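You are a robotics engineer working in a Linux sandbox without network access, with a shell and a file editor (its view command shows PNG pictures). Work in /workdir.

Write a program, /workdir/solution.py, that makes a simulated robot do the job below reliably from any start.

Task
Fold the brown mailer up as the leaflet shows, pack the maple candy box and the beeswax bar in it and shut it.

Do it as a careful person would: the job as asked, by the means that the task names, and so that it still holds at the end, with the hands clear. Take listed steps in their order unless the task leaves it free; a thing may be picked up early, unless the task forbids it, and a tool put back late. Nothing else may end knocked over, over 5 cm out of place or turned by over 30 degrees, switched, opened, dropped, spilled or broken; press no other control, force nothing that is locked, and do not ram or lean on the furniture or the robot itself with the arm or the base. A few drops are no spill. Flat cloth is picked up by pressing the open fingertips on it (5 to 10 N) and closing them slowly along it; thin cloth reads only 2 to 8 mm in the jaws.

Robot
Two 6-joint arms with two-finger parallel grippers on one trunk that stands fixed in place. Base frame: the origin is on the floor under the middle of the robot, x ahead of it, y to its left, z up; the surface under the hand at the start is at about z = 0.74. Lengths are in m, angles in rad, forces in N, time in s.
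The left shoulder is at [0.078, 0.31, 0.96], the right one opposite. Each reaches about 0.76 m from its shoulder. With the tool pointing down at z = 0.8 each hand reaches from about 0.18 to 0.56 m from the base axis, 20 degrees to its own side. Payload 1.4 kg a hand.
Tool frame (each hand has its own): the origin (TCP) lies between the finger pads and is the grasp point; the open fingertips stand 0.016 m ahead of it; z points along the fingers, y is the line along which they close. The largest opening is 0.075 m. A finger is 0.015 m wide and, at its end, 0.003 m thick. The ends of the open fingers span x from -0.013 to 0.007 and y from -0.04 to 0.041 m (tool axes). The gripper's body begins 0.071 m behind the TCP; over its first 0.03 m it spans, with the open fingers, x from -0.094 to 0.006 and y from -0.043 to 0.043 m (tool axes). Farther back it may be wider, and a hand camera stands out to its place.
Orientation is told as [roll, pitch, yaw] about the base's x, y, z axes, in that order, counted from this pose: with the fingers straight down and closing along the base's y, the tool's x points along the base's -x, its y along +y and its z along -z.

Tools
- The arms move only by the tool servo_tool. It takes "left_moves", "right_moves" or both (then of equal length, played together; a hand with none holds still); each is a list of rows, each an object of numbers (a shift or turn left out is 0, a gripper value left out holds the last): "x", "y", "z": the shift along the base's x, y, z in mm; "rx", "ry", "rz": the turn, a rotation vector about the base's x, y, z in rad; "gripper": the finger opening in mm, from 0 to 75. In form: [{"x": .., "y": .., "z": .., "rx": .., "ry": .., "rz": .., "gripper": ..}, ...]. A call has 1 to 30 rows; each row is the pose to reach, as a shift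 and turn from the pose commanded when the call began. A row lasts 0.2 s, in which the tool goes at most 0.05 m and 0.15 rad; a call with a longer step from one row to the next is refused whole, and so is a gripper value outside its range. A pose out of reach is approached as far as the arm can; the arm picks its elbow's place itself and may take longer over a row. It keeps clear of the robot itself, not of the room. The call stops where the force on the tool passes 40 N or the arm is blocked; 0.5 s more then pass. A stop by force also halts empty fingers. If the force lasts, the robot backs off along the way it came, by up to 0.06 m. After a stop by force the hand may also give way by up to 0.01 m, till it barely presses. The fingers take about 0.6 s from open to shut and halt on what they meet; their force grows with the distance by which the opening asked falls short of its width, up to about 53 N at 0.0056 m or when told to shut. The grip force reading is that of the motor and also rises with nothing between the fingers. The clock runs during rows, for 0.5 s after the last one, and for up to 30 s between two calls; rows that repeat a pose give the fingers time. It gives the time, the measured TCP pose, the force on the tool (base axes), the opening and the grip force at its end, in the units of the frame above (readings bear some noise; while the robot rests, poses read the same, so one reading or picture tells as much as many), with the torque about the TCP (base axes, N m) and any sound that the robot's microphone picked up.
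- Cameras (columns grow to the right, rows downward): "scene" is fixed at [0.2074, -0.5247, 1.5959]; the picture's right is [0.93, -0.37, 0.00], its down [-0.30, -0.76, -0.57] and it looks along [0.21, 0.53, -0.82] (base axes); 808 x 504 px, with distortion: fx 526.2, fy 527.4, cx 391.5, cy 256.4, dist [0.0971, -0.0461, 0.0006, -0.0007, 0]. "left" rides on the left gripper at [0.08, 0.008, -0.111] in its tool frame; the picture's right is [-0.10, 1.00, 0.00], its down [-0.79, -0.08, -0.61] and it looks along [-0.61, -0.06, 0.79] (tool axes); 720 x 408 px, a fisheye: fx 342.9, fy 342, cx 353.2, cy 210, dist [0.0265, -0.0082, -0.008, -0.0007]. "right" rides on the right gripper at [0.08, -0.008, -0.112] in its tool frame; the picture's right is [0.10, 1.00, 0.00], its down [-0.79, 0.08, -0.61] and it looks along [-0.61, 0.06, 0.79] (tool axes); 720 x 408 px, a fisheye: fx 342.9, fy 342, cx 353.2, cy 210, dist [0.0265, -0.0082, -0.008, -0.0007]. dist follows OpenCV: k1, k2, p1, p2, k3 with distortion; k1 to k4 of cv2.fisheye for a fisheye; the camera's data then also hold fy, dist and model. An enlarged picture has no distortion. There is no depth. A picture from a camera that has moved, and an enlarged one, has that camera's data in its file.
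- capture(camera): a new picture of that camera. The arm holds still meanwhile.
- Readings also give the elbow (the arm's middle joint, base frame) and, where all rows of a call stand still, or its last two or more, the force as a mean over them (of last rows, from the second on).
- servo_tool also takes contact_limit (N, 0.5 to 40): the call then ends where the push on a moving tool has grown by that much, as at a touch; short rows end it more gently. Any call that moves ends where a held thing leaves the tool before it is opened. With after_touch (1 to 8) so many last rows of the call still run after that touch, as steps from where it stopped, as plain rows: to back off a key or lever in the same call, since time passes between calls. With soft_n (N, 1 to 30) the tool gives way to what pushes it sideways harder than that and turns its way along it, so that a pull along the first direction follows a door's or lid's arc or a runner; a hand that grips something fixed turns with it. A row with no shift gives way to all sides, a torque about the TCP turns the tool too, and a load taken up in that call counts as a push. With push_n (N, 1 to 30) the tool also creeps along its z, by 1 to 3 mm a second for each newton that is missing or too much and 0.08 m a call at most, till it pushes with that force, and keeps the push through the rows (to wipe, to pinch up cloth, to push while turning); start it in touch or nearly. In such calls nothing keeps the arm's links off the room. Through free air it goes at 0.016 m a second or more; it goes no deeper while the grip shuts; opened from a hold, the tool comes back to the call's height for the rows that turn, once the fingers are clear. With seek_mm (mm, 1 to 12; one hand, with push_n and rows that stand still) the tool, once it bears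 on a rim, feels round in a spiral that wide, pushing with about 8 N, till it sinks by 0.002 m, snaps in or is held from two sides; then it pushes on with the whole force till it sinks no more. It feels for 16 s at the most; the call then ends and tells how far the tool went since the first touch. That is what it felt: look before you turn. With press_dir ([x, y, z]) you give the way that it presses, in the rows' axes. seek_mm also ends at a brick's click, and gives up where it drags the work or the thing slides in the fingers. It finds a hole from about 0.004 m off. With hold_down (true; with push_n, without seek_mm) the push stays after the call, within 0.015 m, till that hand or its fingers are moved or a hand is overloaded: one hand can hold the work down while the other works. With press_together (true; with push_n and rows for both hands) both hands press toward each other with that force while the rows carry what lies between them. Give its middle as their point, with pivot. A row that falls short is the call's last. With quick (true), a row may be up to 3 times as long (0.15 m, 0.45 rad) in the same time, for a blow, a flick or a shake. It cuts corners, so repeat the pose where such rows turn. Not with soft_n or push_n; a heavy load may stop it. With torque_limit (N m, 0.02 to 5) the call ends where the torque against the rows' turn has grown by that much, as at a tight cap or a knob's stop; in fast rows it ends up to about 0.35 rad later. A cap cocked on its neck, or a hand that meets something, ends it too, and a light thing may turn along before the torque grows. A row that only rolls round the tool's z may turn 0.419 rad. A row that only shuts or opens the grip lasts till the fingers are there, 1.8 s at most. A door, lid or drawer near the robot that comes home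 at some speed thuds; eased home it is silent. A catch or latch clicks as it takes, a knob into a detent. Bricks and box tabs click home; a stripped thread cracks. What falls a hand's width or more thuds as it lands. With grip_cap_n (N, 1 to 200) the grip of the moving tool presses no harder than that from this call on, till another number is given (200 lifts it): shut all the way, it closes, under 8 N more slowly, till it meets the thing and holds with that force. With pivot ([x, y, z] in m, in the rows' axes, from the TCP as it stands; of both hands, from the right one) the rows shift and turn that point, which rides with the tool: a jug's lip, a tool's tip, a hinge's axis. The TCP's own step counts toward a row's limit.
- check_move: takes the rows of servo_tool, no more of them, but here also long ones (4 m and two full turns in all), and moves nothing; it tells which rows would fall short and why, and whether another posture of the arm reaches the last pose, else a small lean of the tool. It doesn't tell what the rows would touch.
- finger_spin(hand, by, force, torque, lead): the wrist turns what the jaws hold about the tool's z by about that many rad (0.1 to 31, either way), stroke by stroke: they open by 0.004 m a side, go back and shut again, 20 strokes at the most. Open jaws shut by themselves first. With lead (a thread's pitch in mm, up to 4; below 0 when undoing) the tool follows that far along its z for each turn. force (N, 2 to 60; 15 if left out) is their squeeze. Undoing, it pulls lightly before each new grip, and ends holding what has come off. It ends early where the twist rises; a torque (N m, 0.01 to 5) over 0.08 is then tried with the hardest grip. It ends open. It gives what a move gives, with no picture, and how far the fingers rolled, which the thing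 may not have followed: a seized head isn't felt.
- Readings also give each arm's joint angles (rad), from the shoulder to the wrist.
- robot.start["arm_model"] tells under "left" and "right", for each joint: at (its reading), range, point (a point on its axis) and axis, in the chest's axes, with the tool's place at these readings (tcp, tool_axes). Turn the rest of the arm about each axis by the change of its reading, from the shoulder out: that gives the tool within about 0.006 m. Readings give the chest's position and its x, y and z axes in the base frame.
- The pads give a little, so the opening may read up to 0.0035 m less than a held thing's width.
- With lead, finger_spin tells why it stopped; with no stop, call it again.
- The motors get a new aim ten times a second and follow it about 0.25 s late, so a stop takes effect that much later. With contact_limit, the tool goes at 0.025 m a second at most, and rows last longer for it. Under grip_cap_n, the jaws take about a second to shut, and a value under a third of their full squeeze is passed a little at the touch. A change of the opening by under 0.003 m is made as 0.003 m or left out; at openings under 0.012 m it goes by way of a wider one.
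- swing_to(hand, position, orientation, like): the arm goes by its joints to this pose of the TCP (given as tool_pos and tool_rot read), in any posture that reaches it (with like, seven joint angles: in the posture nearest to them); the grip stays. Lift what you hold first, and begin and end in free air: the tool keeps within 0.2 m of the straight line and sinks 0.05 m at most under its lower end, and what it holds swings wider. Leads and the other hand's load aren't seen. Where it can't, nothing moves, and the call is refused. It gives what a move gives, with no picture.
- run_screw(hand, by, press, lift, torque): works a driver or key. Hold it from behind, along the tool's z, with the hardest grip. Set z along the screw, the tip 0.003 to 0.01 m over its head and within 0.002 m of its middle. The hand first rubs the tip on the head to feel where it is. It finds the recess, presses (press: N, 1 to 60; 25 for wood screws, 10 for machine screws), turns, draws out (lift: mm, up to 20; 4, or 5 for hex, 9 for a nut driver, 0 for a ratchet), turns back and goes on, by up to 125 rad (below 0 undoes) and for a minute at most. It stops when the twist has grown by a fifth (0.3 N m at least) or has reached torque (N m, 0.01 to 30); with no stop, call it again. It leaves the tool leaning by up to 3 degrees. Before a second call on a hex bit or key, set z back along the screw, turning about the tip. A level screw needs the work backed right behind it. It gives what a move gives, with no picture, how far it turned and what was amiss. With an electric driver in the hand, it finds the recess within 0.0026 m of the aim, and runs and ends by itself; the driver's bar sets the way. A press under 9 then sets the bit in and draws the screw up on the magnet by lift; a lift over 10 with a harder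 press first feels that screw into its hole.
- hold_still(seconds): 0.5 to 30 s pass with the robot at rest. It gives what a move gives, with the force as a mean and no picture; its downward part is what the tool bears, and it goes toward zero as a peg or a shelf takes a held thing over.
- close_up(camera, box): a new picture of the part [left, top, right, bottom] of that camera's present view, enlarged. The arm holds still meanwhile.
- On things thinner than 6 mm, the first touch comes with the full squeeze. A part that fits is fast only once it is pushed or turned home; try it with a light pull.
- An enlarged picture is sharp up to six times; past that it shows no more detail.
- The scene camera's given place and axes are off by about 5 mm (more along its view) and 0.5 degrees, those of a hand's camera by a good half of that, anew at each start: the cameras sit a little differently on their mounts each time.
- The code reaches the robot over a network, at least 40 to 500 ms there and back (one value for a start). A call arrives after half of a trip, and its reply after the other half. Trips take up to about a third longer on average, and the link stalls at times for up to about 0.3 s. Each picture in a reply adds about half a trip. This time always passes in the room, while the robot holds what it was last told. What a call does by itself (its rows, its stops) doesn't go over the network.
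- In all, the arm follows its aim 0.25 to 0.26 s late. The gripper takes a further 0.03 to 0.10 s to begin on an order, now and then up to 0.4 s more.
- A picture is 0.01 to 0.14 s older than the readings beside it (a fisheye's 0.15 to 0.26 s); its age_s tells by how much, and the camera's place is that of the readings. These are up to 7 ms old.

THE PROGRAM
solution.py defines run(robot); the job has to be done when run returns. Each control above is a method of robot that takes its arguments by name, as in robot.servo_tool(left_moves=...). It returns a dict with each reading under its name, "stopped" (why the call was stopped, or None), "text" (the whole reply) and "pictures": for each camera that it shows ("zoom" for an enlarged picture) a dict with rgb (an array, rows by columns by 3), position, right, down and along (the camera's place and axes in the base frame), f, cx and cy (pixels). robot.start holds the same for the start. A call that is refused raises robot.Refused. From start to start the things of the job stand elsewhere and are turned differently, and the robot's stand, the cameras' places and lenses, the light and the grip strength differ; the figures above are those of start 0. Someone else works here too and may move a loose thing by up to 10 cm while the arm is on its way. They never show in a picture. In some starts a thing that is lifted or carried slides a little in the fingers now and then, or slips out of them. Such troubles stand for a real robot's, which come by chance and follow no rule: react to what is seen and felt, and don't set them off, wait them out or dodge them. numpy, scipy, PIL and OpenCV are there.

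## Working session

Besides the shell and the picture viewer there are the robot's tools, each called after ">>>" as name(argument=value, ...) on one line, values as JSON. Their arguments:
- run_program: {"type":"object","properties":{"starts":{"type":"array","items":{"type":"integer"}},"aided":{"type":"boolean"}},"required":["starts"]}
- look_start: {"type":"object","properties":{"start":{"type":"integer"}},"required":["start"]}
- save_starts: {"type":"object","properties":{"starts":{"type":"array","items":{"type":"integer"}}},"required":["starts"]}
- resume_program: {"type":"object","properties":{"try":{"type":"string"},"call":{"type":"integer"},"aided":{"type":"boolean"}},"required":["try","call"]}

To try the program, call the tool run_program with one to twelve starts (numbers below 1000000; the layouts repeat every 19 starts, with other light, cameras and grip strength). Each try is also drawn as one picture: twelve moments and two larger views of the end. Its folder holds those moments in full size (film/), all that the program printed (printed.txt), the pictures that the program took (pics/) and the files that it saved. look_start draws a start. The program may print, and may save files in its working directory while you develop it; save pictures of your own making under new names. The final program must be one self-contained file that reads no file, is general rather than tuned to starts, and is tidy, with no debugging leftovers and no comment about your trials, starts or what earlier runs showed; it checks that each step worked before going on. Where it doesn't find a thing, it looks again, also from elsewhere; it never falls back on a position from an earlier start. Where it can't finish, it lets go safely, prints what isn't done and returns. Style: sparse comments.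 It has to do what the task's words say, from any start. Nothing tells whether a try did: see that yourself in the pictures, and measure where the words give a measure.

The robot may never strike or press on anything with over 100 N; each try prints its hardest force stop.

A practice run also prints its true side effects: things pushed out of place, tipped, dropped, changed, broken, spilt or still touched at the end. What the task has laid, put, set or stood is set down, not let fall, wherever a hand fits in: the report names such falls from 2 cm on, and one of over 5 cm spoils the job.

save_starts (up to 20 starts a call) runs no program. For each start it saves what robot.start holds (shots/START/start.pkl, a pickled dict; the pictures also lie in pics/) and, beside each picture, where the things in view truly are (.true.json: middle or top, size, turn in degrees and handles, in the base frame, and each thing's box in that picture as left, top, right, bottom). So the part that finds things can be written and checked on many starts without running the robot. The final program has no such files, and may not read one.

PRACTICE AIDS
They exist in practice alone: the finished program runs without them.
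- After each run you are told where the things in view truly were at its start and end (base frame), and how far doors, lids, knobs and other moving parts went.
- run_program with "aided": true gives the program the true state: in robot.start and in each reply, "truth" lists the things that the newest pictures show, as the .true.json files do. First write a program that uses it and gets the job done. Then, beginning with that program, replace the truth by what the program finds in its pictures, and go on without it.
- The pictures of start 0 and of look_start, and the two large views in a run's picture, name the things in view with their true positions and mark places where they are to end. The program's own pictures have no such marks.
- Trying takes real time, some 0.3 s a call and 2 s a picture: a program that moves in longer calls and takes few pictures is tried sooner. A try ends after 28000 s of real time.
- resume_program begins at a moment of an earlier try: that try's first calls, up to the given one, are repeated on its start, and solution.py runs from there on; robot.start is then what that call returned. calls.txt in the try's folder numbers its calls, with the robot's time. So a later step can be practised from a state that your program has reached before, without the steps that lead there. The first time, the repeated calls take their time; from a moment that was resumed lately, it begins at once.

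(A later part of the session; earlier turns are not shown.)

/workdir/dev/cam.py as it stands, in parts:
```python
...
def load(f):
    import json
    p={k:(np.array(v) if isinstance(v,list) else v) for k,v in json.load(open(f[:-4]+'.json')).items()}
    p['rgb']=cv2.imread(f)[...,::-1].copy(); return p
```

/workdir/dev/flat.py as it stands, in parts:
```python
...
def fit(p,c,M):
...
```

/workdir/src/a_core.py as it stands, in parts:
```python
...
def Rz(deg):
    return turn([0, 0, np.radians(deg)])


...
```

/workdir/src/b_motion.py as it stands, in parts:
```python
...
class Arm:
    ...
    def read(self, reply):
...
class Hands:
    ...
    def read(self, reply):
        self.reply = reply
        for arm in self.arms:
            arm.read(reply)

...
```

```bash
cd /workdir && cat dev/x1.py dev/x3.py dev/flat.py dev/cam.py
```

```text
def drag(j,x,y,yaw,spots=((0,140),(35,140),(80,115),(180,112))):
  for _ in range(4):
    m=j.m.changed(dict(x=x,y=y,yaw=yaw)); N=10
    if norm(m.origin-j.m.origin)<14 and abs(yaw-j.m['yaw'])<5: break
    paths={}
    for a in j.arms:
        ms=[j.m.changed({k:j.m[k]+(m[k]-j.m[k])*t for k in ('x','y','yaw')}) for t in np.linspace(0,1,5)]
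        opts=[[j.at(a,u,v,3,m=mm,out=out,spin=spin,yaw=-mm['yaw']*a.side) for mm in ms] for u,v in spots for out,spin in ((20,0),(20,45),(25,90))]
        P=max(opts,key=lambda P:min(45,a.room(P[0]),a.room(P[-1].shifted((P[-1].p-P[0].p)*.25))))
        d=P[-1].p-P[0].p; e=d/norm(d); slip=d*.25+e*4
        P=[p.shifted(slip*(t-.5),force=N*(.5*e-UP),pace=10) for p,t in zip(P,np.linspace(0,1,5))]
        paths[a]=[P[0].shifted(UP*60),P[0].shifted(UP*13,pace=25),P[0].shifted(pace=4),P[0].shifted(force=-N*UP)]+P[1:]+[P[-1].shifted(force=-N*UP),P[-1].shifted(),P[-1].shifted(UP*60)]
    j.move(paths); say(j,'dragged'); j.look()
def place(j):
    drag(j,330,-10,-17)
def edge_lift(j,arm,u,v,length,angle,N=7,t=10):
    kw=dict(out=t,gap=60,finger=1)
    j.go(arm,j.at(arm,u,v+14,25,**kw))
    j.go(arm,j.at(arm,u,v+10,0,force=(0,0,-1),**kw),j.at(arm,u,v-5,0,force=(0,0,-1),**kw),j.at(arm,u,v,0,force=(0,-N,-1),**kw),step=4); say(j,'touch',arm,1)
    E=lambda a,N,T=.5: j.at(arm,u,v-length*(1-cos(a)),length*sin(a),force=(0,-N*cos(a*.75)-T*sin(a),T*cos(a)-N*sin(a*.75)),**kw)
    j.go(arm,*[E(angle*k/8,N) for k in range(1,9)],step=8,rest=5); say(j,'lift',arm,1)
    j.go(arm,E(angle*.5,N,0),E(angle*.5,0,0),j.at(arm,u,v+15,45,**kw)); say(j,'rel',arm,1)
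def wing(j):
    R=j.right
    j.go(R,j.at(R,180,150,50,out=10,gap=60,finger=1))
    j.press(j.left,178,30,22,yaw=20); say(j,'hold',j.left)
    edge_lift(j,R,181,131,54,65)
    j.lift(j.left); j.look()
    j.press(j.left,-10,65,22,yaw=10); say(j,'hold',j.left); j.look()
def lid_up(j):
    R=j.right
    j.lift(j.left,15); j.press(j.left,-25,25,25,yaw=25,high=15,gap=56); say(j,'hold',j.left); j.look()
    kw=dict(gap=50,finger=1,near=-20)
    j.go(R,j.at(R,178,145,25,out=30,**kw),j.at(R,178,140,7,out=35,pace=10,**kw),j.at(R,178,110,12,out=38,pace=10,**kw)); say(j,'in',R,1)
    def W(w,gap=0,l=None,d=30,F=0,a=None,k=1,rest=0):
        l=np.interp(w,[0,70,100,165],[0,70,90,90]) if l is None else l; a=np.interp(w,[0,30,70,100,130],[52,45,15,-8,-15]) if a is None else a
        m=j.m.changed({'back':w,'lid':l-w,('wing',-1):a}); Rm,t=m.frames()['wing',-1]; p=j.m.local(Rm@[178,-77-d,1.4]+t)
        T=k*np.radians(290*min(w/2,w-rest)+260*max(0,min(w-l-rest*.4,max(17,(w-l)/2))))/63
        f=(-T*sin(w),0,T*cos(w)) if w<90 else (-(T+F*cos(w))/sin(w),0,-F) if T+F*cos(w)>0 else (0,0,T/cos(w))
        return j.at(R,p[0],-p[1],p[2],out=90-a,near=-20,roll=l,gap=gap,force=f)
    j.go(R,W(0,14),W(0),rest=3); say(j,'pinch',R); j.robot.capture(camera='right')
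    w0=0
    for w in (40,70,100,120):
        j.go(R,*[W(x) for x in range(w0+10,w+1,10)],step=12); say(j,f'w {w}',R); w0=w
    j.go(R,W(120,F=10)); say(j,'down',R)
    j.go(j.left,j.left.aim.shifted(),j.at(j.left,-30,200,60,out=40,spin=90,yaw=10)); say(j,'free',R)
    for w in (140,150,160):
        j.go(R,*[W(x,F=14) for x in range(w0+10,w+1,10)],step=8); say(j,f'w {w}',R); w0=w
    j.wait(8); say(j,'held',R); zoom(j)
    j.go(R,*[W(x,F=9,rest=90) for x in range(150,85,-10)],W(90,k=0),step=12); say(j,'up',R)
    j.go(R,W(90,0,l=75,k=0),W(90,50,l=70,k=0),W(90,50,l=70,d=90,k=0)); say(j,'rel',R); zoom(j)
def place2(j):
    j.go(j.right,j.at(j.right,60,200,150,out=30)); j.lift(j.left); j.look()
    drag(j,385,0,0,((0,140),))
def front(j):
    R=j.right; j.look()
    kw=dict(near=13,out=40,spin=90,gap=50,finger=-1); v=30; N=12; z0=4.2
    j.go(R,j.at(R,-100,90,60,**kw))
    j.press(j.left,18,28,27,out=42,gap=56); say(j,'hold',j.left); j.look()
    j.go(R,j.at(R,-131,v,25,**kw))
    j.go(R,j.at(R,-127,v,z0,force=(0,0,-2),**kw),j.at(R,-112,v,z0,force=(0,0,-2),**kw),step=4); say(j,'touch',R,-1)
    j.go(R,j.at(R,-117,v,z0,force=(N,0,-3),**kw),step=4); say(j,'touch',R,-1); j.robot.capture(camera='right')
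    E=lambda a,N,T=.5,r=63: j.at(R,-54-r*cos(a),v,r*sin(a)+z0,force=(N*cos(a*.75)+T*sin(a),0,T*cos(a)-N*sin(a*.75)),**kw)
    j.go(R,*[E(a,N,.5+a/25) for a in range(8,33,8)],step=8); say(j,'lift',R,-1)
    j.go(R,*[E(a,N,.5+a/25) for a in range(40,65,8)],step=8,rest=8); say(j,'lift',R,-1); j.robot.capture(camera='right')
    j.go(R,E(36,N,0),E(36,0,0),j.at(R,-128,v,50,**kw)); say(j,'rel',R,-1)
def front2(j):
    R=j.right; j.lift(j.left); j.look()
    j.press(j.left,38,30,27,out=42,gap=10); say(j,'hold',j.left); j.look()
    kw=dict(near=13,out=40,spin=90,gap=40,finger=-1); v=35; z0=4.2
    E=lambda a,N,T=.5,r=63: j.at(R,-54-r*cos(a),v,r*sin(a)+z0,force=(N*cos(a*.75)+T*sin(a),0,T*cos(a)-N*sin(a*.75)),**kw)
    j.go(R,j.at(R,-126,v,18,**kw))
    w0=20
    for w in (50,90,130,150,160):
        j.go(R,*[E(a,0,a/20,50) for a in range(w0+10,w+1,10)],step=8); say(j,f'w {w}',R,-1); w0=w
    j.robot.capture(camera='right'); j.wait(8); say(j,'held',R,-1)
    j.go(R,*[E(a,0,(a-70)/12,50) for a in range(150,60,-10)],E(70,0,0,100)); say(j,'rel',R,-1)
    j.go(R,j.at(R,-40,170,120,out=30,spin=45)); j.lift(j.left,90)
STEPS=[place,wing,lid_up,place2,front,front2]

def collect(j):
    rng=np.random.default_rng(1); shots=[]
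    for a in j.arms: a.offsets=np.zeros(6); a.read(j.robot.start); a.take_over(a.sent)
    W=Mailer(dict(x=0,y=0,yaw=0))
    for a in j.arms:
        o=j.other(a); j.go(o,o.aim.shifted(UP*(940-o.aim.p[2])),j.at(o,330,400,200,m=W,gap=75))
        n=0
        while n<30:
            aim=j.at(a,rng.uniform(-110,190),rng.uniform(-20,220),rng.choice([65,65,100,150,200]),out=rng.uniform(0,60),near=rng.uniform(-15,20),spin=rng.uniform(-30,110),gap=rng.choice([0,40,75]))
            B=a.balls(aim)
            if a.room(aim)<50 or (B[:,2]-B[:,3]).min()<785 or room_between(B,o.balls(o.aim))<60 or (B[:,0]+B[:,3]-(B[:,2]-740)*.3).max()>j.m['x']+250: continue
            if min(a.room(a.aim.toward(aim,t)) for t in (.25,.5,.75))<30: continue
            try: j.go(a,aim,rest=3)
            except Trouble: continue
            p=j.robot.capture(camera=a.name)['pictures'][a.name]; n+=1
            shots.append((a.side,a.motors,a.heading,a.gap,(a.reading.p,a.reading.R),inverse(a.side,a.sent.p,a.sent.R)[0],p))
    pickle.dump((j.m.values,shots),open('shots.pkl','wb'))
STEPS=[collect]
import sys; sys.path.insert(0,'dev')
from lib0 import *
from cam import *
import glob
from scipy.optimize import least_squares
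from scipy.ndimage import map_coordinates
half=[(-107,0),(-110,7),(-117,10),(-117,85),(-114.7,86),(-113.2,110),(-98.7,134.7),(-61.8,134.7),(-57.7,130.7),(-57.7,110),(-55.7,110),(-55.7,152),(-52,152),(-48.6,218.9),(-40.3,218.9),(-37,221.7),(-20.5,221.7),(-17,218.9),(17,218.9),(20.5,221.7),(37,221.7),(40.3,218.9),(48.6,218.9),(52,152),(55.7,152),(55.7,110),(57.7,110),(57.7,130.7),(61.8,134.7),(99,134.7),(113.7,110),(115.2,86),(118,85),(120.5,77),(121.5,86),(124.5,93),(131,103.7),(141.2,114.2),(154.2,124.2),(165.2,130.9),(196.5,130.9),(215.7,78),(222.5,77),(223,72.4),(257,72.4),(266,70.5),(273,66),(277.4,59.3),(279.2,51),(279.2,0)]
OUT=np.array(half+[(u,-v) for u,v in half[-2:0:-1]])
def samples(step=5):
    P=[];N=[]
    for a,b in zip(OUT,np.roll(OUT,-1,0)):
        L=np.linalg.norm(b-a); n=int(round(L/step))
        for i in range(n):
            p=a+(b-a)*(i+.5)/n
            if 53<abs(p[0])<59 and abs(p[1])<136: continue
            P.append(np.r_[p,1.5]); N.append(np.r_[-(b-a)[1],(b-a)[0],0]/L)
    return np.array(P),np.array(N)
def fit(p,c,M):
    im=cv2.GaussianBlur(p['rgb'].astype('f'),(0,0),.7); ch=(im[...,0]-im[...,2])/(im[...,0]+im[...,2]+10)
    cd=im[(ch>.12)&(ch<.4)]; bl=im[...,2]-im[...,0]*np.median(cd[:,2]/cd[:,0])
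    P,N=samples(3)
    pr=lambda c,M,P:proj(p,(c+P@M.T)/1000)
    for rad in (50,40,30,30,20,14,10,6,3,3):
        P[:,2]=np.where(((M.T@(p['position']*1000-c)-P)*N).sum(1)>0,0,2.8)
        x=pr(c,M,P); T=pr(c,M,P+np.cross(N,[0,0,1]))-x; n=np.c_[-T[:,1],T[:,0]]; n/=np.linalg.norm(n,axis=1)[:,None]
        n*=np.sign(((pr(c,M,P+N)-x)*n).sum(1))[:,None]
        t=np.arange(-rad-3,rad+3.1,.5); X=x[:,None]+t[None,:,None]*n[:,None]
        V=map_coordinates(ch,[X[...,1],X[...,0]],order=1,cval=0); B=map_coordinates(bl,[X[...,1],X[...,0]],order=1,cval=0)
        mid=(B[:,:-13]+B[:,13:])/2; a=mid-B[:,6:-7]; b=mid-B[:,7:-6]
        good=(V[:,:-13]>.08)&(V[:,13:]<-.1)&(a>0)&(b<=0)
        tt=t[6:-7]; cost=np.where(good,np.abs(tt),1e3); i=cost.argmin(1); ok=cost.min(1)<1e3
        a=a[np.arange(len(V)),i];b=b[np.arange(len(V)),i]
        y=x+n*(tt[i]+.5*a/(a-b+1e-9))[:,None]
        f=lambda z:((pr(c+z[:3],rv(z[3:]/200)@M,P[ok])-y[ok])*n[ok]).sum(1)
        s=least_squares(lambda z:np.r_[f(z),z*.02*rad/4],np.zeros(6),loss='soft_l1',f_scale=rad/8); r=f(s.x)
        c=c+s.x[:3];M=rv(s.x[3:]/200)@M
    return c,M,ok.sum(),np.median(abs(r)),(P[ok],y[ok],n[ok])
if __name__=='__main__':
  np.set_printoptions(precision=2)
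  for run,st in (('006',1),('010',4)):
    shots=pickle.load(open(glob.glob(f'runs/{run}*/**/shots.pkl',recursive=True)[0],'rb'))
    am,log=pickle.load(open(glob.glob(f'runs/{run}*/**/log.pkl',recursive=True)[0],'rb'))
    c0,a,_=pickle.load(open('dev/poses.pkl','rb'))[st]; c0=c0*1000;c0[2]=740;M0=Rz(np.degrees(a))
    for hand in ('left','right'):
        K=Kin(am[hand]); obs=[]
        for h,(cmd,r),p in shots:
            if h!=hand: continue
            c,M,n,e,o=fit(p,c0,M0)
            if e>.35: print('bad',n,e); continue
            R = Rot.from_euler('xyz', r[h + '_tool_rot']).as_matrix() @ DOWN; tip=np.array(r[h + '_tool_pos']) * 1000 + R[:, 2] * TIP
            q=np.array(r[h+'_joint angles'])[K.j]; q=K.ik((tip,R),q)[0]
            i=[k for k,(cc,rr) in enumerate(log) if rr['time']==r['time']][0]
            sg=cmd[h][1] if st==4 else np.sign(K.ik(cmd[h],q)[0]-q)
            C=np.c_[p['right'],p['down'],p['along']]
            obs.append(dict(p=p,q=q,o=o,e=e,sg=sg,mt=R.T@(p['position']*1000-tip),mR=R.T@C,loc=M.T@(tip-c),locR=M.T@R))
        print(run,hand,len(obs),'med',np.median([o['e'] for o in obs]),'mount',np.mean([o['mt'] for o in obs],0),np.std([o['mt'] for o in obs],0))
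        mt=np.mean([o['mt'] for o in obs],0); mR=Rot.from_matrix([o['mR'] for o in obs]).mean().as_matrix()
        def tool(z,o):
            q=o['q']; p,R,Pj,A=K.chain(q)
            ms=[((Pj[1]+Pj[2])/2,1.47,1),((Pj[2]+Pj[3])/2,.98,2),(Pj[4],.87,3),(p+R@[-44,0,-120],.7,5)]
            g=np.array([sum(np.cross((x-Pj[j])/1000,[0,0,-9.8*m])@A[j] for x,m,k in ms if j<=k) for j in range(6)])
            return K.chain(q+np.radians(z[:6]+z[15:21]*o['sg']+g*np.r_[0,z[21:25],0]))[:2]
        def res(z,sd):
            out=[]
            for o in obs:
                p,R=tool(z,o); C=R@rv(np.radians(z[9:12]))@mR
                cam=dict(o['p'],position=(p+R@(mt+z[6:9]))/1000,right=C[:,0],down=C[:,1],along=C[:,2]); P,y,n=[a[::3] for a in o['o']]
                out.append(((proj(cam,(c0+[z[12],z[13],0]+P@(Rz(z[14])@M0).T)/1000)-y)*n).sum(1))
            return np.r_[np.concatenate(out),z/sd]
        for name,bs,gs in (('offs',1e-4,1e-4),('+sag',1e-4,.5),('+backlash',.3,.5)):
            sd=np.r_[[4]*6,[3]*3,[.3]*3,.4,.4,.15,[bs]*6,gs/4,gs/4,gs,gs]
            s=least_squares(res,np.zeros(25),args=(sd,),x_scale=sd); z=s.x
            E=[]
            for o in obs:
                p,R=tool(z,o); E.append((Rz(z[14])@M0).T@(p+R@(mt+z[6:9])-R@rv(np.radians(z[9:12]))@mt-c0-[z[12],z[13],0])-o['loc'])
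            print(' ',name,'rms %.2f'%np.sqrt(np.mean(s.fun**2)),'tip',np.sqrt(np.mean(np.array(E)**2,0)),z[:6],z[6:12],z[15:21] if bs>.01 else '',z[21:] if gs>.01 else '')
import numpy as np, cv2
def proj(p,P):
    P=np.asarray(P,float)-p['position']; X=P@p['right'];Y=P@p['down'];Z=P@p['along']
    k=p.get('dist')
    if p.get('model')=='fisheye':
        r=np.hypot(X,Y)+1e-12; t=np.arctan2(r,Z); t2=t*t; g=t*(1+t2*(k[0]+t2*(k[1]+t2*(k[2]+t2*k[3]))))/r; x,y=X*g,Y*g
    else:
        x=X/Z;y=Y/Z
        if k is not None:
            r2=x*x+y*y;g=1+k[0]*r2+k[1]*r2**2
            x,y=x*g+2*k[2]*x*y+k[3]*(r2+2*x*x),y*g+k[2]*(r2+2*y*y)+2*k[3]*x*y
    return np.stack([x*p['f']+p['cx'],y*p.get('fy',p['f'])+p['cy']],-1)
def plane(p,z,x0,x1,y0,y1,res):
    X,Y=np.meshgrid(np.arange(x1,x0,-res),np.arange(y1,y0,-res),indexing='ij')
    m=proj(p,np.stack([X,Y,X*0+z],-1)).astype('f')
    return cv2.remap(p['rgb'],m[...,0],m[...,1],cv2.INTER_LINEAR)
def load(f):
    import json
    p={k:(np.array(v) if isinstance(v,list) else v) for k,v in json.load(open(f[:-4]+'.json')).items()}
    p['rgb']=cv2.imread(f)[...,::-1].copy(); return p
```

View /workdir/start0/pics/000_scene.png

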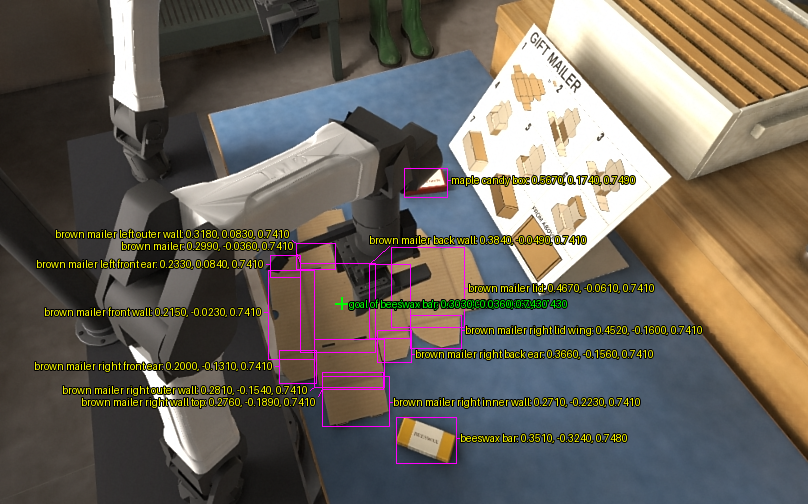

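```bash
cd /workdir && cat dev/plan.py dev/mont.py dev/p.sh dev/e9.py; ls runs/035_start4 runs/035_start4/pics | head -30; ls runs/033_start4; nproc; free -g
```

```text
import sys,pickle,glob
exec(open('/workdir/src/a_core.py').read())
np.set_printoptions(precision=1, suppress=True, linewidth=200)
DT={}
for n,(_,_,_,o) in PANELS.items():
    im=np.ones((1000,1000),np.uint8); cv2.fillPoly(im,[np.round(o[:,::-1]+500).astype(np.int32)],0); DT[n]=cv2.distanceTransform(im,cv2.DIST_L2,5)
def card_clear(m,B,skip=()):
    out={}
    for n,(R,t) in m.frames().items():
        if n in skip: continue
        L=(B[:,:3]-t)@R; d=map_coordinates(DT[n],[L[:,0]+500,L[:,1]+500],order=1,mode='nearest')
        out[n]=(np.hypot(d,L[:,2]-1.4)-B[:,3]).min()-1.4
    return out
def plate_clear(B):
    B=B[:-12]; return (np.hypot(np.maximum(B[:,0]-180,0),np.maximum(np.abs(B[:,2]-868)-25,0))-B[:,3]).min()
def arm_clear(A,B): return (norm(A[:,None,:3]-B[None,:,:3])-A[:,None,3]-B[None,:,3]).min()
def balls(side,m,p,R,gap=0,finger=0):
    R=m.R@R@DOWN; q,mg=inverse(side,m.world(p)-R[:,1]*finger*gap/2,R); return arm_balls(side,q,gap),mg,q
def rep(tag,side,m,p,R,gap=0,finger=0,other=None,skip=()):
    B,mg,q=balls(side,m,p,R,gap,finger); c=card_clear(m,B[B[:,3]>2.5],skip); c=sorted(c.items(),key=lambda kv:kv[1])[:3]
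    print(f'{tag:12s} margin {mg:.2f} q',np.round(q,2).tolist(),f'plate {plate_clear(B):.0f} table {(B[B[:,3]>2.5,2]-B[B[:,3]>2.5,3]).min()-740:.0f} maxx {(B[:,0]+B[:,3]).max():.0f}',f'arm {arm_clear(B,other):.0f}' if other is not None else '',[(k,round(v)) for k,v in c])
    return B
def view(m,Bs,az=200,el=35,size=(520,420),scale=.8):
    d=np.array([cos(el)*cos(az),cos(el)*sin(az),sin(el)]); r=np.cross(UP,d); r/=norm(r); u=np.cross(d,r); c=m.origin+[0,0,80]
    pr=lambda P:np.c_[(P-c)@r*scale+size[0]/2,-(P-c)@u*scale+size[1]/2]
    im=np.full((size[1],size[0],3),(200,170,140),np.uint8); items=[]
    P=np.array([[180,-420,893],[180,420,893],[180,420,843],[180,-420,843.]]); cv2.polylines(im,[pr(P).astype(np.int32)],True,(0,0,0),1)
    for n,(R,t) in m.frames().items():
        P=np.c_[PANELS[n][3],np.full(len(PANELS[n][3]),1.4)]@R.T+t; items.append((P.mean(0)@d-(1000 if P[:,2].max()<745 else 0),'p',P,.6+.4*abs(R[:,2]@[.3,.4,.86])))
    for k,B in enumerate(Bs):
        for b in B: items.append((b[:3]@d,'b',b,k))
    for _,kind,P,s in sorted(items,key=lambda i:i[0]):
        if kind=='p': cv2.fillPoly(im,[pr(P).astype(np.int32)],np.array([110,170,220])*s); cv2.polylines(im,[pr(P).astype(np.int32)],True,(0,40,80),1,cv2.LINE_AA)
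        else:
            x=tuple(pr(P[None,:3])[0].astype(int).tolist()); cv2.circle(im,x,int(P[3]*scale+.5),[(90,90,90),(90,130,90)][s%2],-1); cv2.circle(im,x,int(P[3]*scale+.5),(0,0,0),1,cv2.LINE_AA)
    return im
def sheet(ims,n=3):
    ims=ims+[ims[0]*0]*(-len(ims)%n); cv2.imwrite('/workdir/dev/a.png',np.vstack([np.hstack(ims[i:i+n]) for i in range(0,len(ims),n)]))
def pose(s,m,u,v,z,out=0,near=0,spin=0,yaw=0,gap=0,finger=0,roll=0):
    R=m.R@Ry(-roll)@Rz(yaw*s)@Rx(-out*s)@Ry(-near)@Rz(-spin*s)@DOWN
    q,mg=inverse(s,m.world([u,v*s,z])-R[:,1]*s*finger*gap/2,R); return arm_balls(s,q,gap),mg,q
def show(tag,s,m,*a,other=None,skip=(),**kw):
    B,mg,q=pose(s,m,*a,**kw); c=card_clear(m,B[B[:,3]>2.5],skip); c=sorted(c.items(),key=lambda kv:kv[1])[:3]
    print(f'{tag:10s} mg {mg:.2f} q4-6',np.round(q[3:],2).tolist(),f'plate {plate_clear(B):.0f} table {(B[B[:,3]>3.5,2]-B[B[:,3]>3.5,3]).min()-740:.0f} maxx {(B[:,0]+B[:,3]).max():.0f}',f'arm {arm_clear(B,other):.0f}' if other is not None else '',' '.join(f'{k if isinstance(k,str) else k[0]+"RL"[k[1]>0]}:{v:.0f}' for k,v in c))
    return B

from scipy.optimize import minimize
def parts(s,m,u,v,z,other=None,skip=(),small=3.5,**kw):
    B,mg,q=pose(s,m,u,v,z,**kw); big=B[B[:,3]>small]
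    c=card_clear(m,big,skip); k=min(c,key=c.get)
    d={'mg':mg*100-10,'plate':(plate_clear(B)-20)/2,'table':(big[:,2]-big[:,3]).min()-740,(k if isinstance(k,str) else k[0]+'RL'[k[1]>0]):c[k]}
    hb=B[B[:,3]>10.5]; d['body']=min(min(card_clear(m,hb,skip).values()),(hb[:,2]-hb[:,3]).min()-740)-8
    if other is not None: d['arm']=(arm_clear(B,other)-20)/2
    return d
def best(tag,s,m,u,v,z,x0=None,n=150,cap=15,box=((0,90),(-90,40),(-80,130)),**kw):
    rng=np.random.default_rng(0)
    def f(x):
        d=np.minimum(np.array(list(parts(s,m,u,v,z,out=x[0],yaw=x[1],spin=x[2],**kw).values())),cap+10)
        return 3*np.log(np.exp(-d/3).sum())+(0 if x0 is None else .001*((x-x0)**2).sum())
    X=[np.array(x0,float)] if x0 is not None else []
    X+=[np.array([rng.uniform(*b) for b in box]) for _ in range(n)]
    x=min(X,key=f); x=minimize(f,x,method='Nelder-Mead',options=dict(initial_simplex=x+np.r_[np.zeros((1,3)),np.eye(3)*10],maxfev=120)).x
    d=parts(s,m,u,v,z,out=x[0],yaw=x[1],spin=x[2],**kw)
    print(f'{tag:8s} ({u:.0f},{v:.0f},{z:.0f}) out {x[0]:.0f} yaw {x[1]:.0f} spin {x[2]:.0f} |',' '.join(f'{k}:{v:.0f}' for k,v in sorted(d.items(),key=lambda kv:kv[1])[:4]))
    return x
def chk(tag,s,m,u,v,z,**kw):
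    d=parts(s,m,u,v,z,**kw); print(f'{tag:8s} ({u:.0f},{v:.0f},{z:.0f})',' '.join(f'{k}:{v:.0f}' for k,v in sorted(d.items(),key=lambda kv:kv[1])[:4]))
    return pose(s,m,u,v,z,**{k:v for k,v in kw.items() if k not in('other','skip','small')})[0]

_Z=np.arange(-2,-66,-3.5); _bk=np.interp(-_Z,[3,12,24,38,54,66],[-5,-13,-24,-36,-56,-70]); _r=np.interp(-_Z,[3,12,24,38,54,66],[2,3,4,7,10,13])
FING=np.array([(x,r,z,r) for z,b,r in zip(_Z,_bk,_r) for x in np.linspace(b+r,6.5-r,int((6.5-b)/r/1.3)+2)])
def dense(s,q,gap,finger,free=14):
    p,R=forward(s,q)[:2]; out=[]
    for f in (-1,1):
        F=FING[FING[:,2]<-free] if finger in (0,f*s) else FING
        out.append(np.c_[p+np.c_[F[:,0],f*(F[:,1]+gap/2),F[:,2]]@R.T,F[:,3]])
    return np.r_[out[0],out[1],arm_balls(s,q,gap)[40:]]
def parts(s,m,u,v,z,other=None,skip=(),free=14,**kw):
    B,mg,q=pose(s,m,u,v,z,**kw); big=dense(s,q,kw.get('gap',0),kw.get('finger',0),free); hb=B[40:]
    c=card_clear(m,big,skip); k=min(c,key=c.get)
    d={'mg':mg*100-10,'plate':(plate_clear(B)-20)/2,'table':(big[:,2]-big[:,3]).min()-740,(k if isinstance(k,str) else k[0]+'RL'[k[1]>0]):c[k]}
    c=card_clear(m,hb); k=min(c,key=c.get); d['body/'+(k if isinstance(k,str) else k[0]+'RL'[k[1]>0])]=c[k]-8; d['body/table']=(hb[:,2]-hb[:,3]).min()-748
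    if other is not None: d['arm']=(arm_clear(B,other)-20)/2
    return d
def chk(tag,s,m,u,v,z,**kw):
    d=parts(s,m,u,v,z,**kw); print(f'{tag:8s} ({u:.0f},{v:.0f},{z:.0f})',' '.join(f'{k}:{v:.0f}' for k,v in sorted(d.items(),key=lambda kv:kv[1])[:4]))
    return pose(s,m,u,v,z,**{k:v for k,v in kw.items() if k not in('other','skip','free')})[0]
import sys,glob,os
from PIL import Image, ImageDraw
# usage: mont.py ncols width run pattern...
nc=int(sys.argv[1]); w=int(sys.argv[2]); runs=sorted(glob.glob('runs/*'))
a=sys.argv[3]; d=runs[int(a)] if a.startswith('-') else [r for r in runs if os.path.basename(r).startswith(a)][0] if a!='.' else '.'
fs=[]
for p in sys.argv[4:]: fs+=sorted(f for f in glob.glob(f'{d}/pics/{p}.png')+(glob.glob(f'{d}/{p}.png')+glob.glob(f'{d}/{p}.jpg') if p!='*' else []) if '/000_' not in f or p.startswith('000'))
ims=[Image.open(f).convert('RGB') for f in fs]
ims=[i.resize((w,i.height*w//i.width),Image.LANCZOS) for i in ims]
h=max(i.height for i in ims)
W=Image.new('RGB',(w*min(nc,len(ims)),h*((len(ims)+nc-1)//nc)))
for k,i in enumerate(ims):
    ImageDraw.Draw(i).text((2,2),os.path.basename(fs[k])[:-4],fill=(255,255,0),stroke_width=1,stroke_fill=(0,0,0)); W.paste(i,((k%nc)*w,(k//nc)*h))
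W.save('dev/a.png'); print(d,W.size)
#!/bin/bash
d=runs/$(ls runs | tail -${1:-1} | head -1); echo $d; date +%T; grep -v '^ *$' $d/printed.txt; ls $d/pics | grep png | grep -v ^000 | tr '\n' ' '
def main(robot,b):
    b.frame(); P=b.P
    RL=Rx(-40)@Rz(-90)
    gap=60
    def Q(v,z,t,F=0,Fz=0):
        R=Rx(t); o=R@[0,gap/2,0]
        return P(o[0],v+o[1],z+o[2],R)+(b.M@[0,F,Fz],)
    def rep(tag):
        p,R=b.meas('right'); T=b.truth(); m=T.get('brown mailer',{}); print(tag,b.r['time'],b.M.T@(p-R[:,1]*gap/2-b.c),b.M.T@b.r['right_wrist_force'],[T.get('brown mailer right '+k,{}).get('now') for k in ('outer wall','wall top','inner wall')],m.get('centre'),m.get('yaw'),m.get('tilt'))
        return sum(T.get('brown mailer right '+k,{}).get('now',0) for k in ('outer wall','wall top','inner wall'))
    b.go(left=P(0,75,100,RL),right=Q(-235,60,20),grip={'left':70,'right':gap})
    b.go(left=P(0,75,6,RL),step=12)
    b.go(left=P(0,75,6,RL),F={'left':[0,0,-26]}); b.st('left')
    def E(a,N,t,T=.5):
        c,s=np.cos(np.radians(a)),np.sin(np.radians(a))
        return Q(-154-65*c,65*s,t,N*c+T*s,-N*s+T*c)
    for t,N,a in ((12,8,55),(10,9,55),(12,9,50)):
        b.go(right=Q(-234,20,t)); b.go(right=[Q(-228,0,t,0,-1),Q(-214,0,t,0,-1),Q(-219,0,t,N,-1)],step=4)
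        b.go(right=[E(a*k/8,N,t) for k in range(1,9)],step=8); rep('lift')
        b.go(right=[E(a*3/8,N,t,0),E(a*3/8,0,t,0),Q(-234,35,t)]); x=rep('rel')
        if x>5: break
    b.go(right=[Q(-234,8,25),Q(-230,1,25,0,-1),Q(-210,2,25,0,0)],step=5); rep('under')
    def A(a,r=112): return Q(-90-r*np.cos(np.radians(a)),r*np.sin(np.radians(a)),np.interp(a,[20,60,100,140],[30,45,45,45]))
    b.go(right=[A(x) for x in range(15,60,5)])
    a=100
    for w in (0,5,10,20,30,60,60):
        b.go(right=[A(x) for x in range(40,a+1,10)]); rep(f'at {a}')
        for k in range(0,w,30): b.r=robot.hold_still(seconds=min(30,w))
        b.go(right=[A(x) for x in range(a,39,-10)]); rep(f'released {w}')
    b.r=robot.hold_still(seconds=30); rep('later')
    b.go(right=[A(40,150),A(70,150),A(100,150),A(120,150),A(120,110)])
    def B(a,r=110): return Q(-90-r*np.cos(np.radians(a)),r*np.sin(np.radians(a))+3,0)
    for a in (50,30,15,3):
        b.go(right=[B(x) for x in list(range(110,a,-10))+[a]]); rep(f'down {a}')
        b.go(right=[B(x) for x in range(a,111,10)]); rep('released')
    print(time.time()-b.t0)
runs/035_start4:
calls.txt
film
film.png
log.pkl
pics
printed.txt
shots.pkl
solution.py

runs/035_start4/pics:
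000_left.json
000_left.png
000_right.json
000_right.png
000_scene.json
000_scene.png
004_left.json
004_left.png
006_left.json
006_left.png
009_left.json
009_left.png
011_left.json
011_left.png
014_left.json
014_left.png
016_left.json
016_left.png
019_left.json
calls.txt
film
film.png
log.pkl
pics
printed.txt
solution.py
2
               total        used        free      shared  buff/cache   available
Mem:               3           0           3           0           0           3
Swap:              0           0           0
```

```bash
cd /workdir && python3 dev/mont.py 3 560 035_start4 '00[4-9]_left' '01*_left' '02[0-4]_left'
```

```text
runs/035_start4 (1680, 951)
```

View /workdir/dev/a.png

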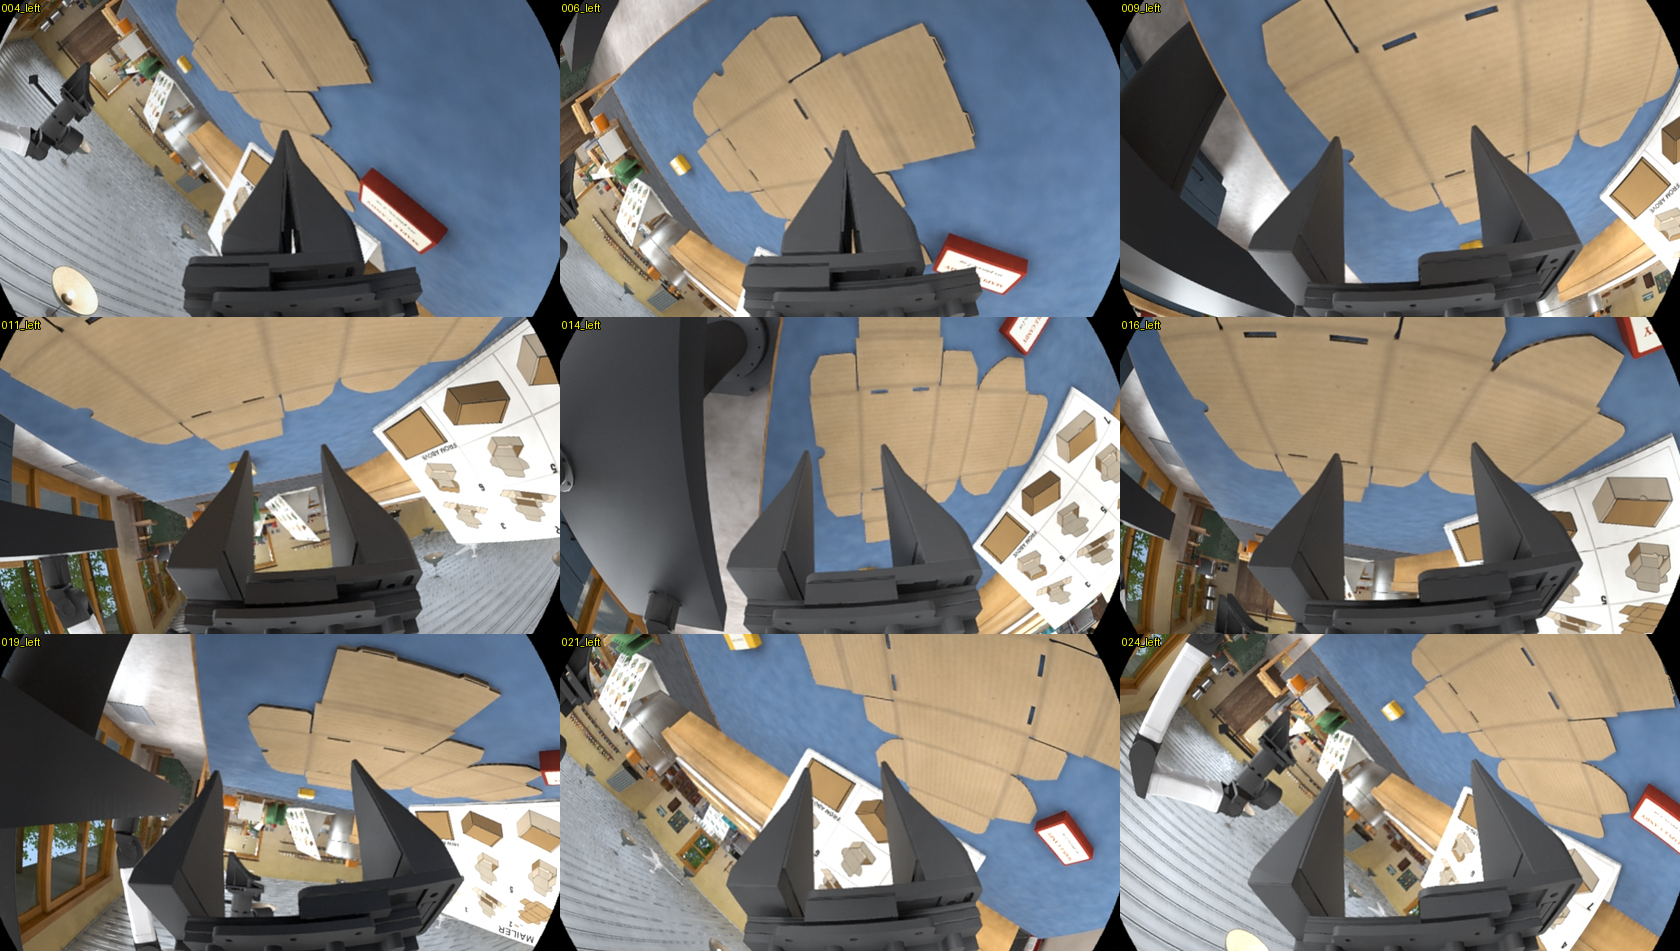

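```bash
cd /workdir && cat > dev/cal1.py <<'EOF'
import sys,pickle,glob,time
sys.path.insert(0,'dev')
import flat
from cam import proj
exec(open('src/a_core.py').read())
np.set_printoptions(precision=2,suppress=True,linewidth=200)
out={}
for st in (4,1,17):
    vals,shots=pickle.load(open(f'runs/035_start{st}/shots.pkl','rb'))
    c0=np.array([vals['x'],vals['y'],740.]); M0=Rz(vals['yaw']); obs=[]
    for side,q,head,gap,(tip,R),qc,p in shots:
        try: c,M,n,e,o=flat.fit(p,c0,M0)
        except Exception as ex: print('err',ex); continue
        C=np.c_[p['right'],p['down'],p['along']]
        obs.append(dict(side=side,p={k:v for k,v in p.items() if k!='rgb'},q=q,o=o,e=e,n=n,sg=head,qc=qc,gap=gap,mt=R.T@(p['position']*1000-tip),mR=R.T@C,loc=M.T@(tip-c),locR=M.T@R))
    print(st,[(o['n'],round(o['e'],2)) for o in obs])
    out[st]=(c0,M0,obs)
pickle.dump(out,open('dev/cal1.pkl','wb'))
EOF
time python3 dev/cal1.py | sed 's/np.int64//g; s/np.float64//g'
```

```text
4 [((325), (0.13)), ((370), (0.17)), ((268), (0.15)), ((316), (0.12)), ((431), (0.13)), ((367), (0.19)), ((432), (0.15)), ((282), (0.13)), ((396), (0.15)), ((281), (0.13)), ((259), (0.2)), ((301), (0.2)), ((394), (0.13)), ((366), (0.15)), ((436), (0.13)), ((288), (0.19)), ((323), (0.15)), ((168), (0.12)), ((448), (0.14)), ((477), (0.15)), ((340), (0.18)), ((315), (0.17)), ((279), (0.17)), ((416), (0.18)), ((256), (0.17)), ((216), (0.1)), ((387), (0.2)), ((276), (0.13)), ((392), (0.15)), ((335), (0.17)), ((295), (0.16)), ((465), (0.17)), ((362), (0.14)), ((378), (0.13)), ((363), (0.18)), ((318), (0.16)), ((360), (0.16)), ((379), (0.15)), ((343), (0.15)), ((413), (0.14)), ((317), (0.12)), ((380), (0.16)), ((429), (0.13)), ((262), (0.14)), ((327), (0.13)), ((371), (0.15)), ((331), (0.16)), ((386), (0.16)), ((269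), (0.11)), ((350), (0.16)), ((346), (0.12)), ((320), (0.2)), ((280), (0.13)), ((364), (0.15)), ((307), (0.2)), ((237), (0.11)), ((279), (0.17)), ((398), (0.13)), ((237), (0.11)), ((202), (0.14))]
1 [((349), (0.17)), ((306), (0.12)), ((433), (0.11)), ((339), (0.15)), ((274), (0.14)), ((253), (0.12)), ((420), (0.15)), ((285), (0.22)), ((389), (0.13)), ((189), (0.12)), ((425), (0.14)), ((482), (0.14)), ((311), (0.17)), ((412), (0.19)), ((251), (0.15)), ((389), (0.13)), ((387), (0.18)), ((274), (0.12)), ((322), (0.17)), ((407), (0.16)), ((328), (0.17)), ((202), (0.13)), ((289), (0.17)), ((399), (0.13)), ((394), (0.14)), ((327), (0.18)), ((380), (0.12)), ((316), (0.19)), ((341), (0.13)), ((341), (0.13)), ((407), (0.12)), ((272), (0.13)), ((298), (0.11)), ((349), (0.17)), ((365), (0.22)), ((386), (0.21)), ((315), (0.17)), ((344), (0.16)), ((333), (0.13)), ((384), (0.17)), ((242), (0.13)), ((382), (0.14)), ((423), (0.16)), ((389), (0.14)), ((367), (0.21)), ((399), (0.17)), ((445), (0.21)), ((383), (0.13)), ((443), (0.2)), ((198), (0.12)), ((261), (0.15)), ((331), (0.16)), ((216), (0.2)), ((289), (0.17)), ((339), (0.23)), ((281), (0.14)), ((209), (0.1)), ((322), (0.14)), ((324), (0.16)), ((274), (0.14))]
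17 [((267), (0.22)), ((270), (0.17)), ((220), (0.12)), ((294), (0.16)), ((307), (0.13)), ((363), (0.16)), ((260), (0.12)), ((241), (0.19)), ((322), (0.13)), ((281), (0.19)), ((385), (0.14)), ((403), (0.13)), ((217), (0.15)), ((316), (0.16)), ((231), (0.15)), ((312), (0.13)), ((283), (0.16)), ((326), (0.14)), ((289), (0.17)), ((223), (0.14)), ((373), (0.11)), ((293), (0.13)), ((263), (0.13)), ((256), (0.17)), ((212), (0.17)), ((286), (0.15)), ((215), (0.15)), ((219), (0.12)), ((255), (0.19)), ((257), (0.13)), ((308), (0.17)), ((345), (0.14)), ((359), (0.14)), ((303), (0.2)), ((372), (0.16)), ((380), (0.14)), ((215), (0.16)), ((285), (0.16)), ((197), (0.1)), ((286), (0.15)), ((332), (0.12)), ((362), (0.13)), ((262), (0.17)), ((238), (0.13)), ((379), (0.18)), ((236), (0.15)), ((300), (0.11)), ((264), (0.16)), ((289), (0.14)), ((311), (0.14)), ((298), (0.11)), ((232), (0.13)), ((280), (0.15)), ((286), (0.16)), ((244), (0.15)), ((316), (0.14)), ((239), (0.11)), ((244), (0.12)), ((298), (0.14)), ((319), (0.15))]
real	0m15.117s
user	0m14.982s
sys	0m0.312s
```

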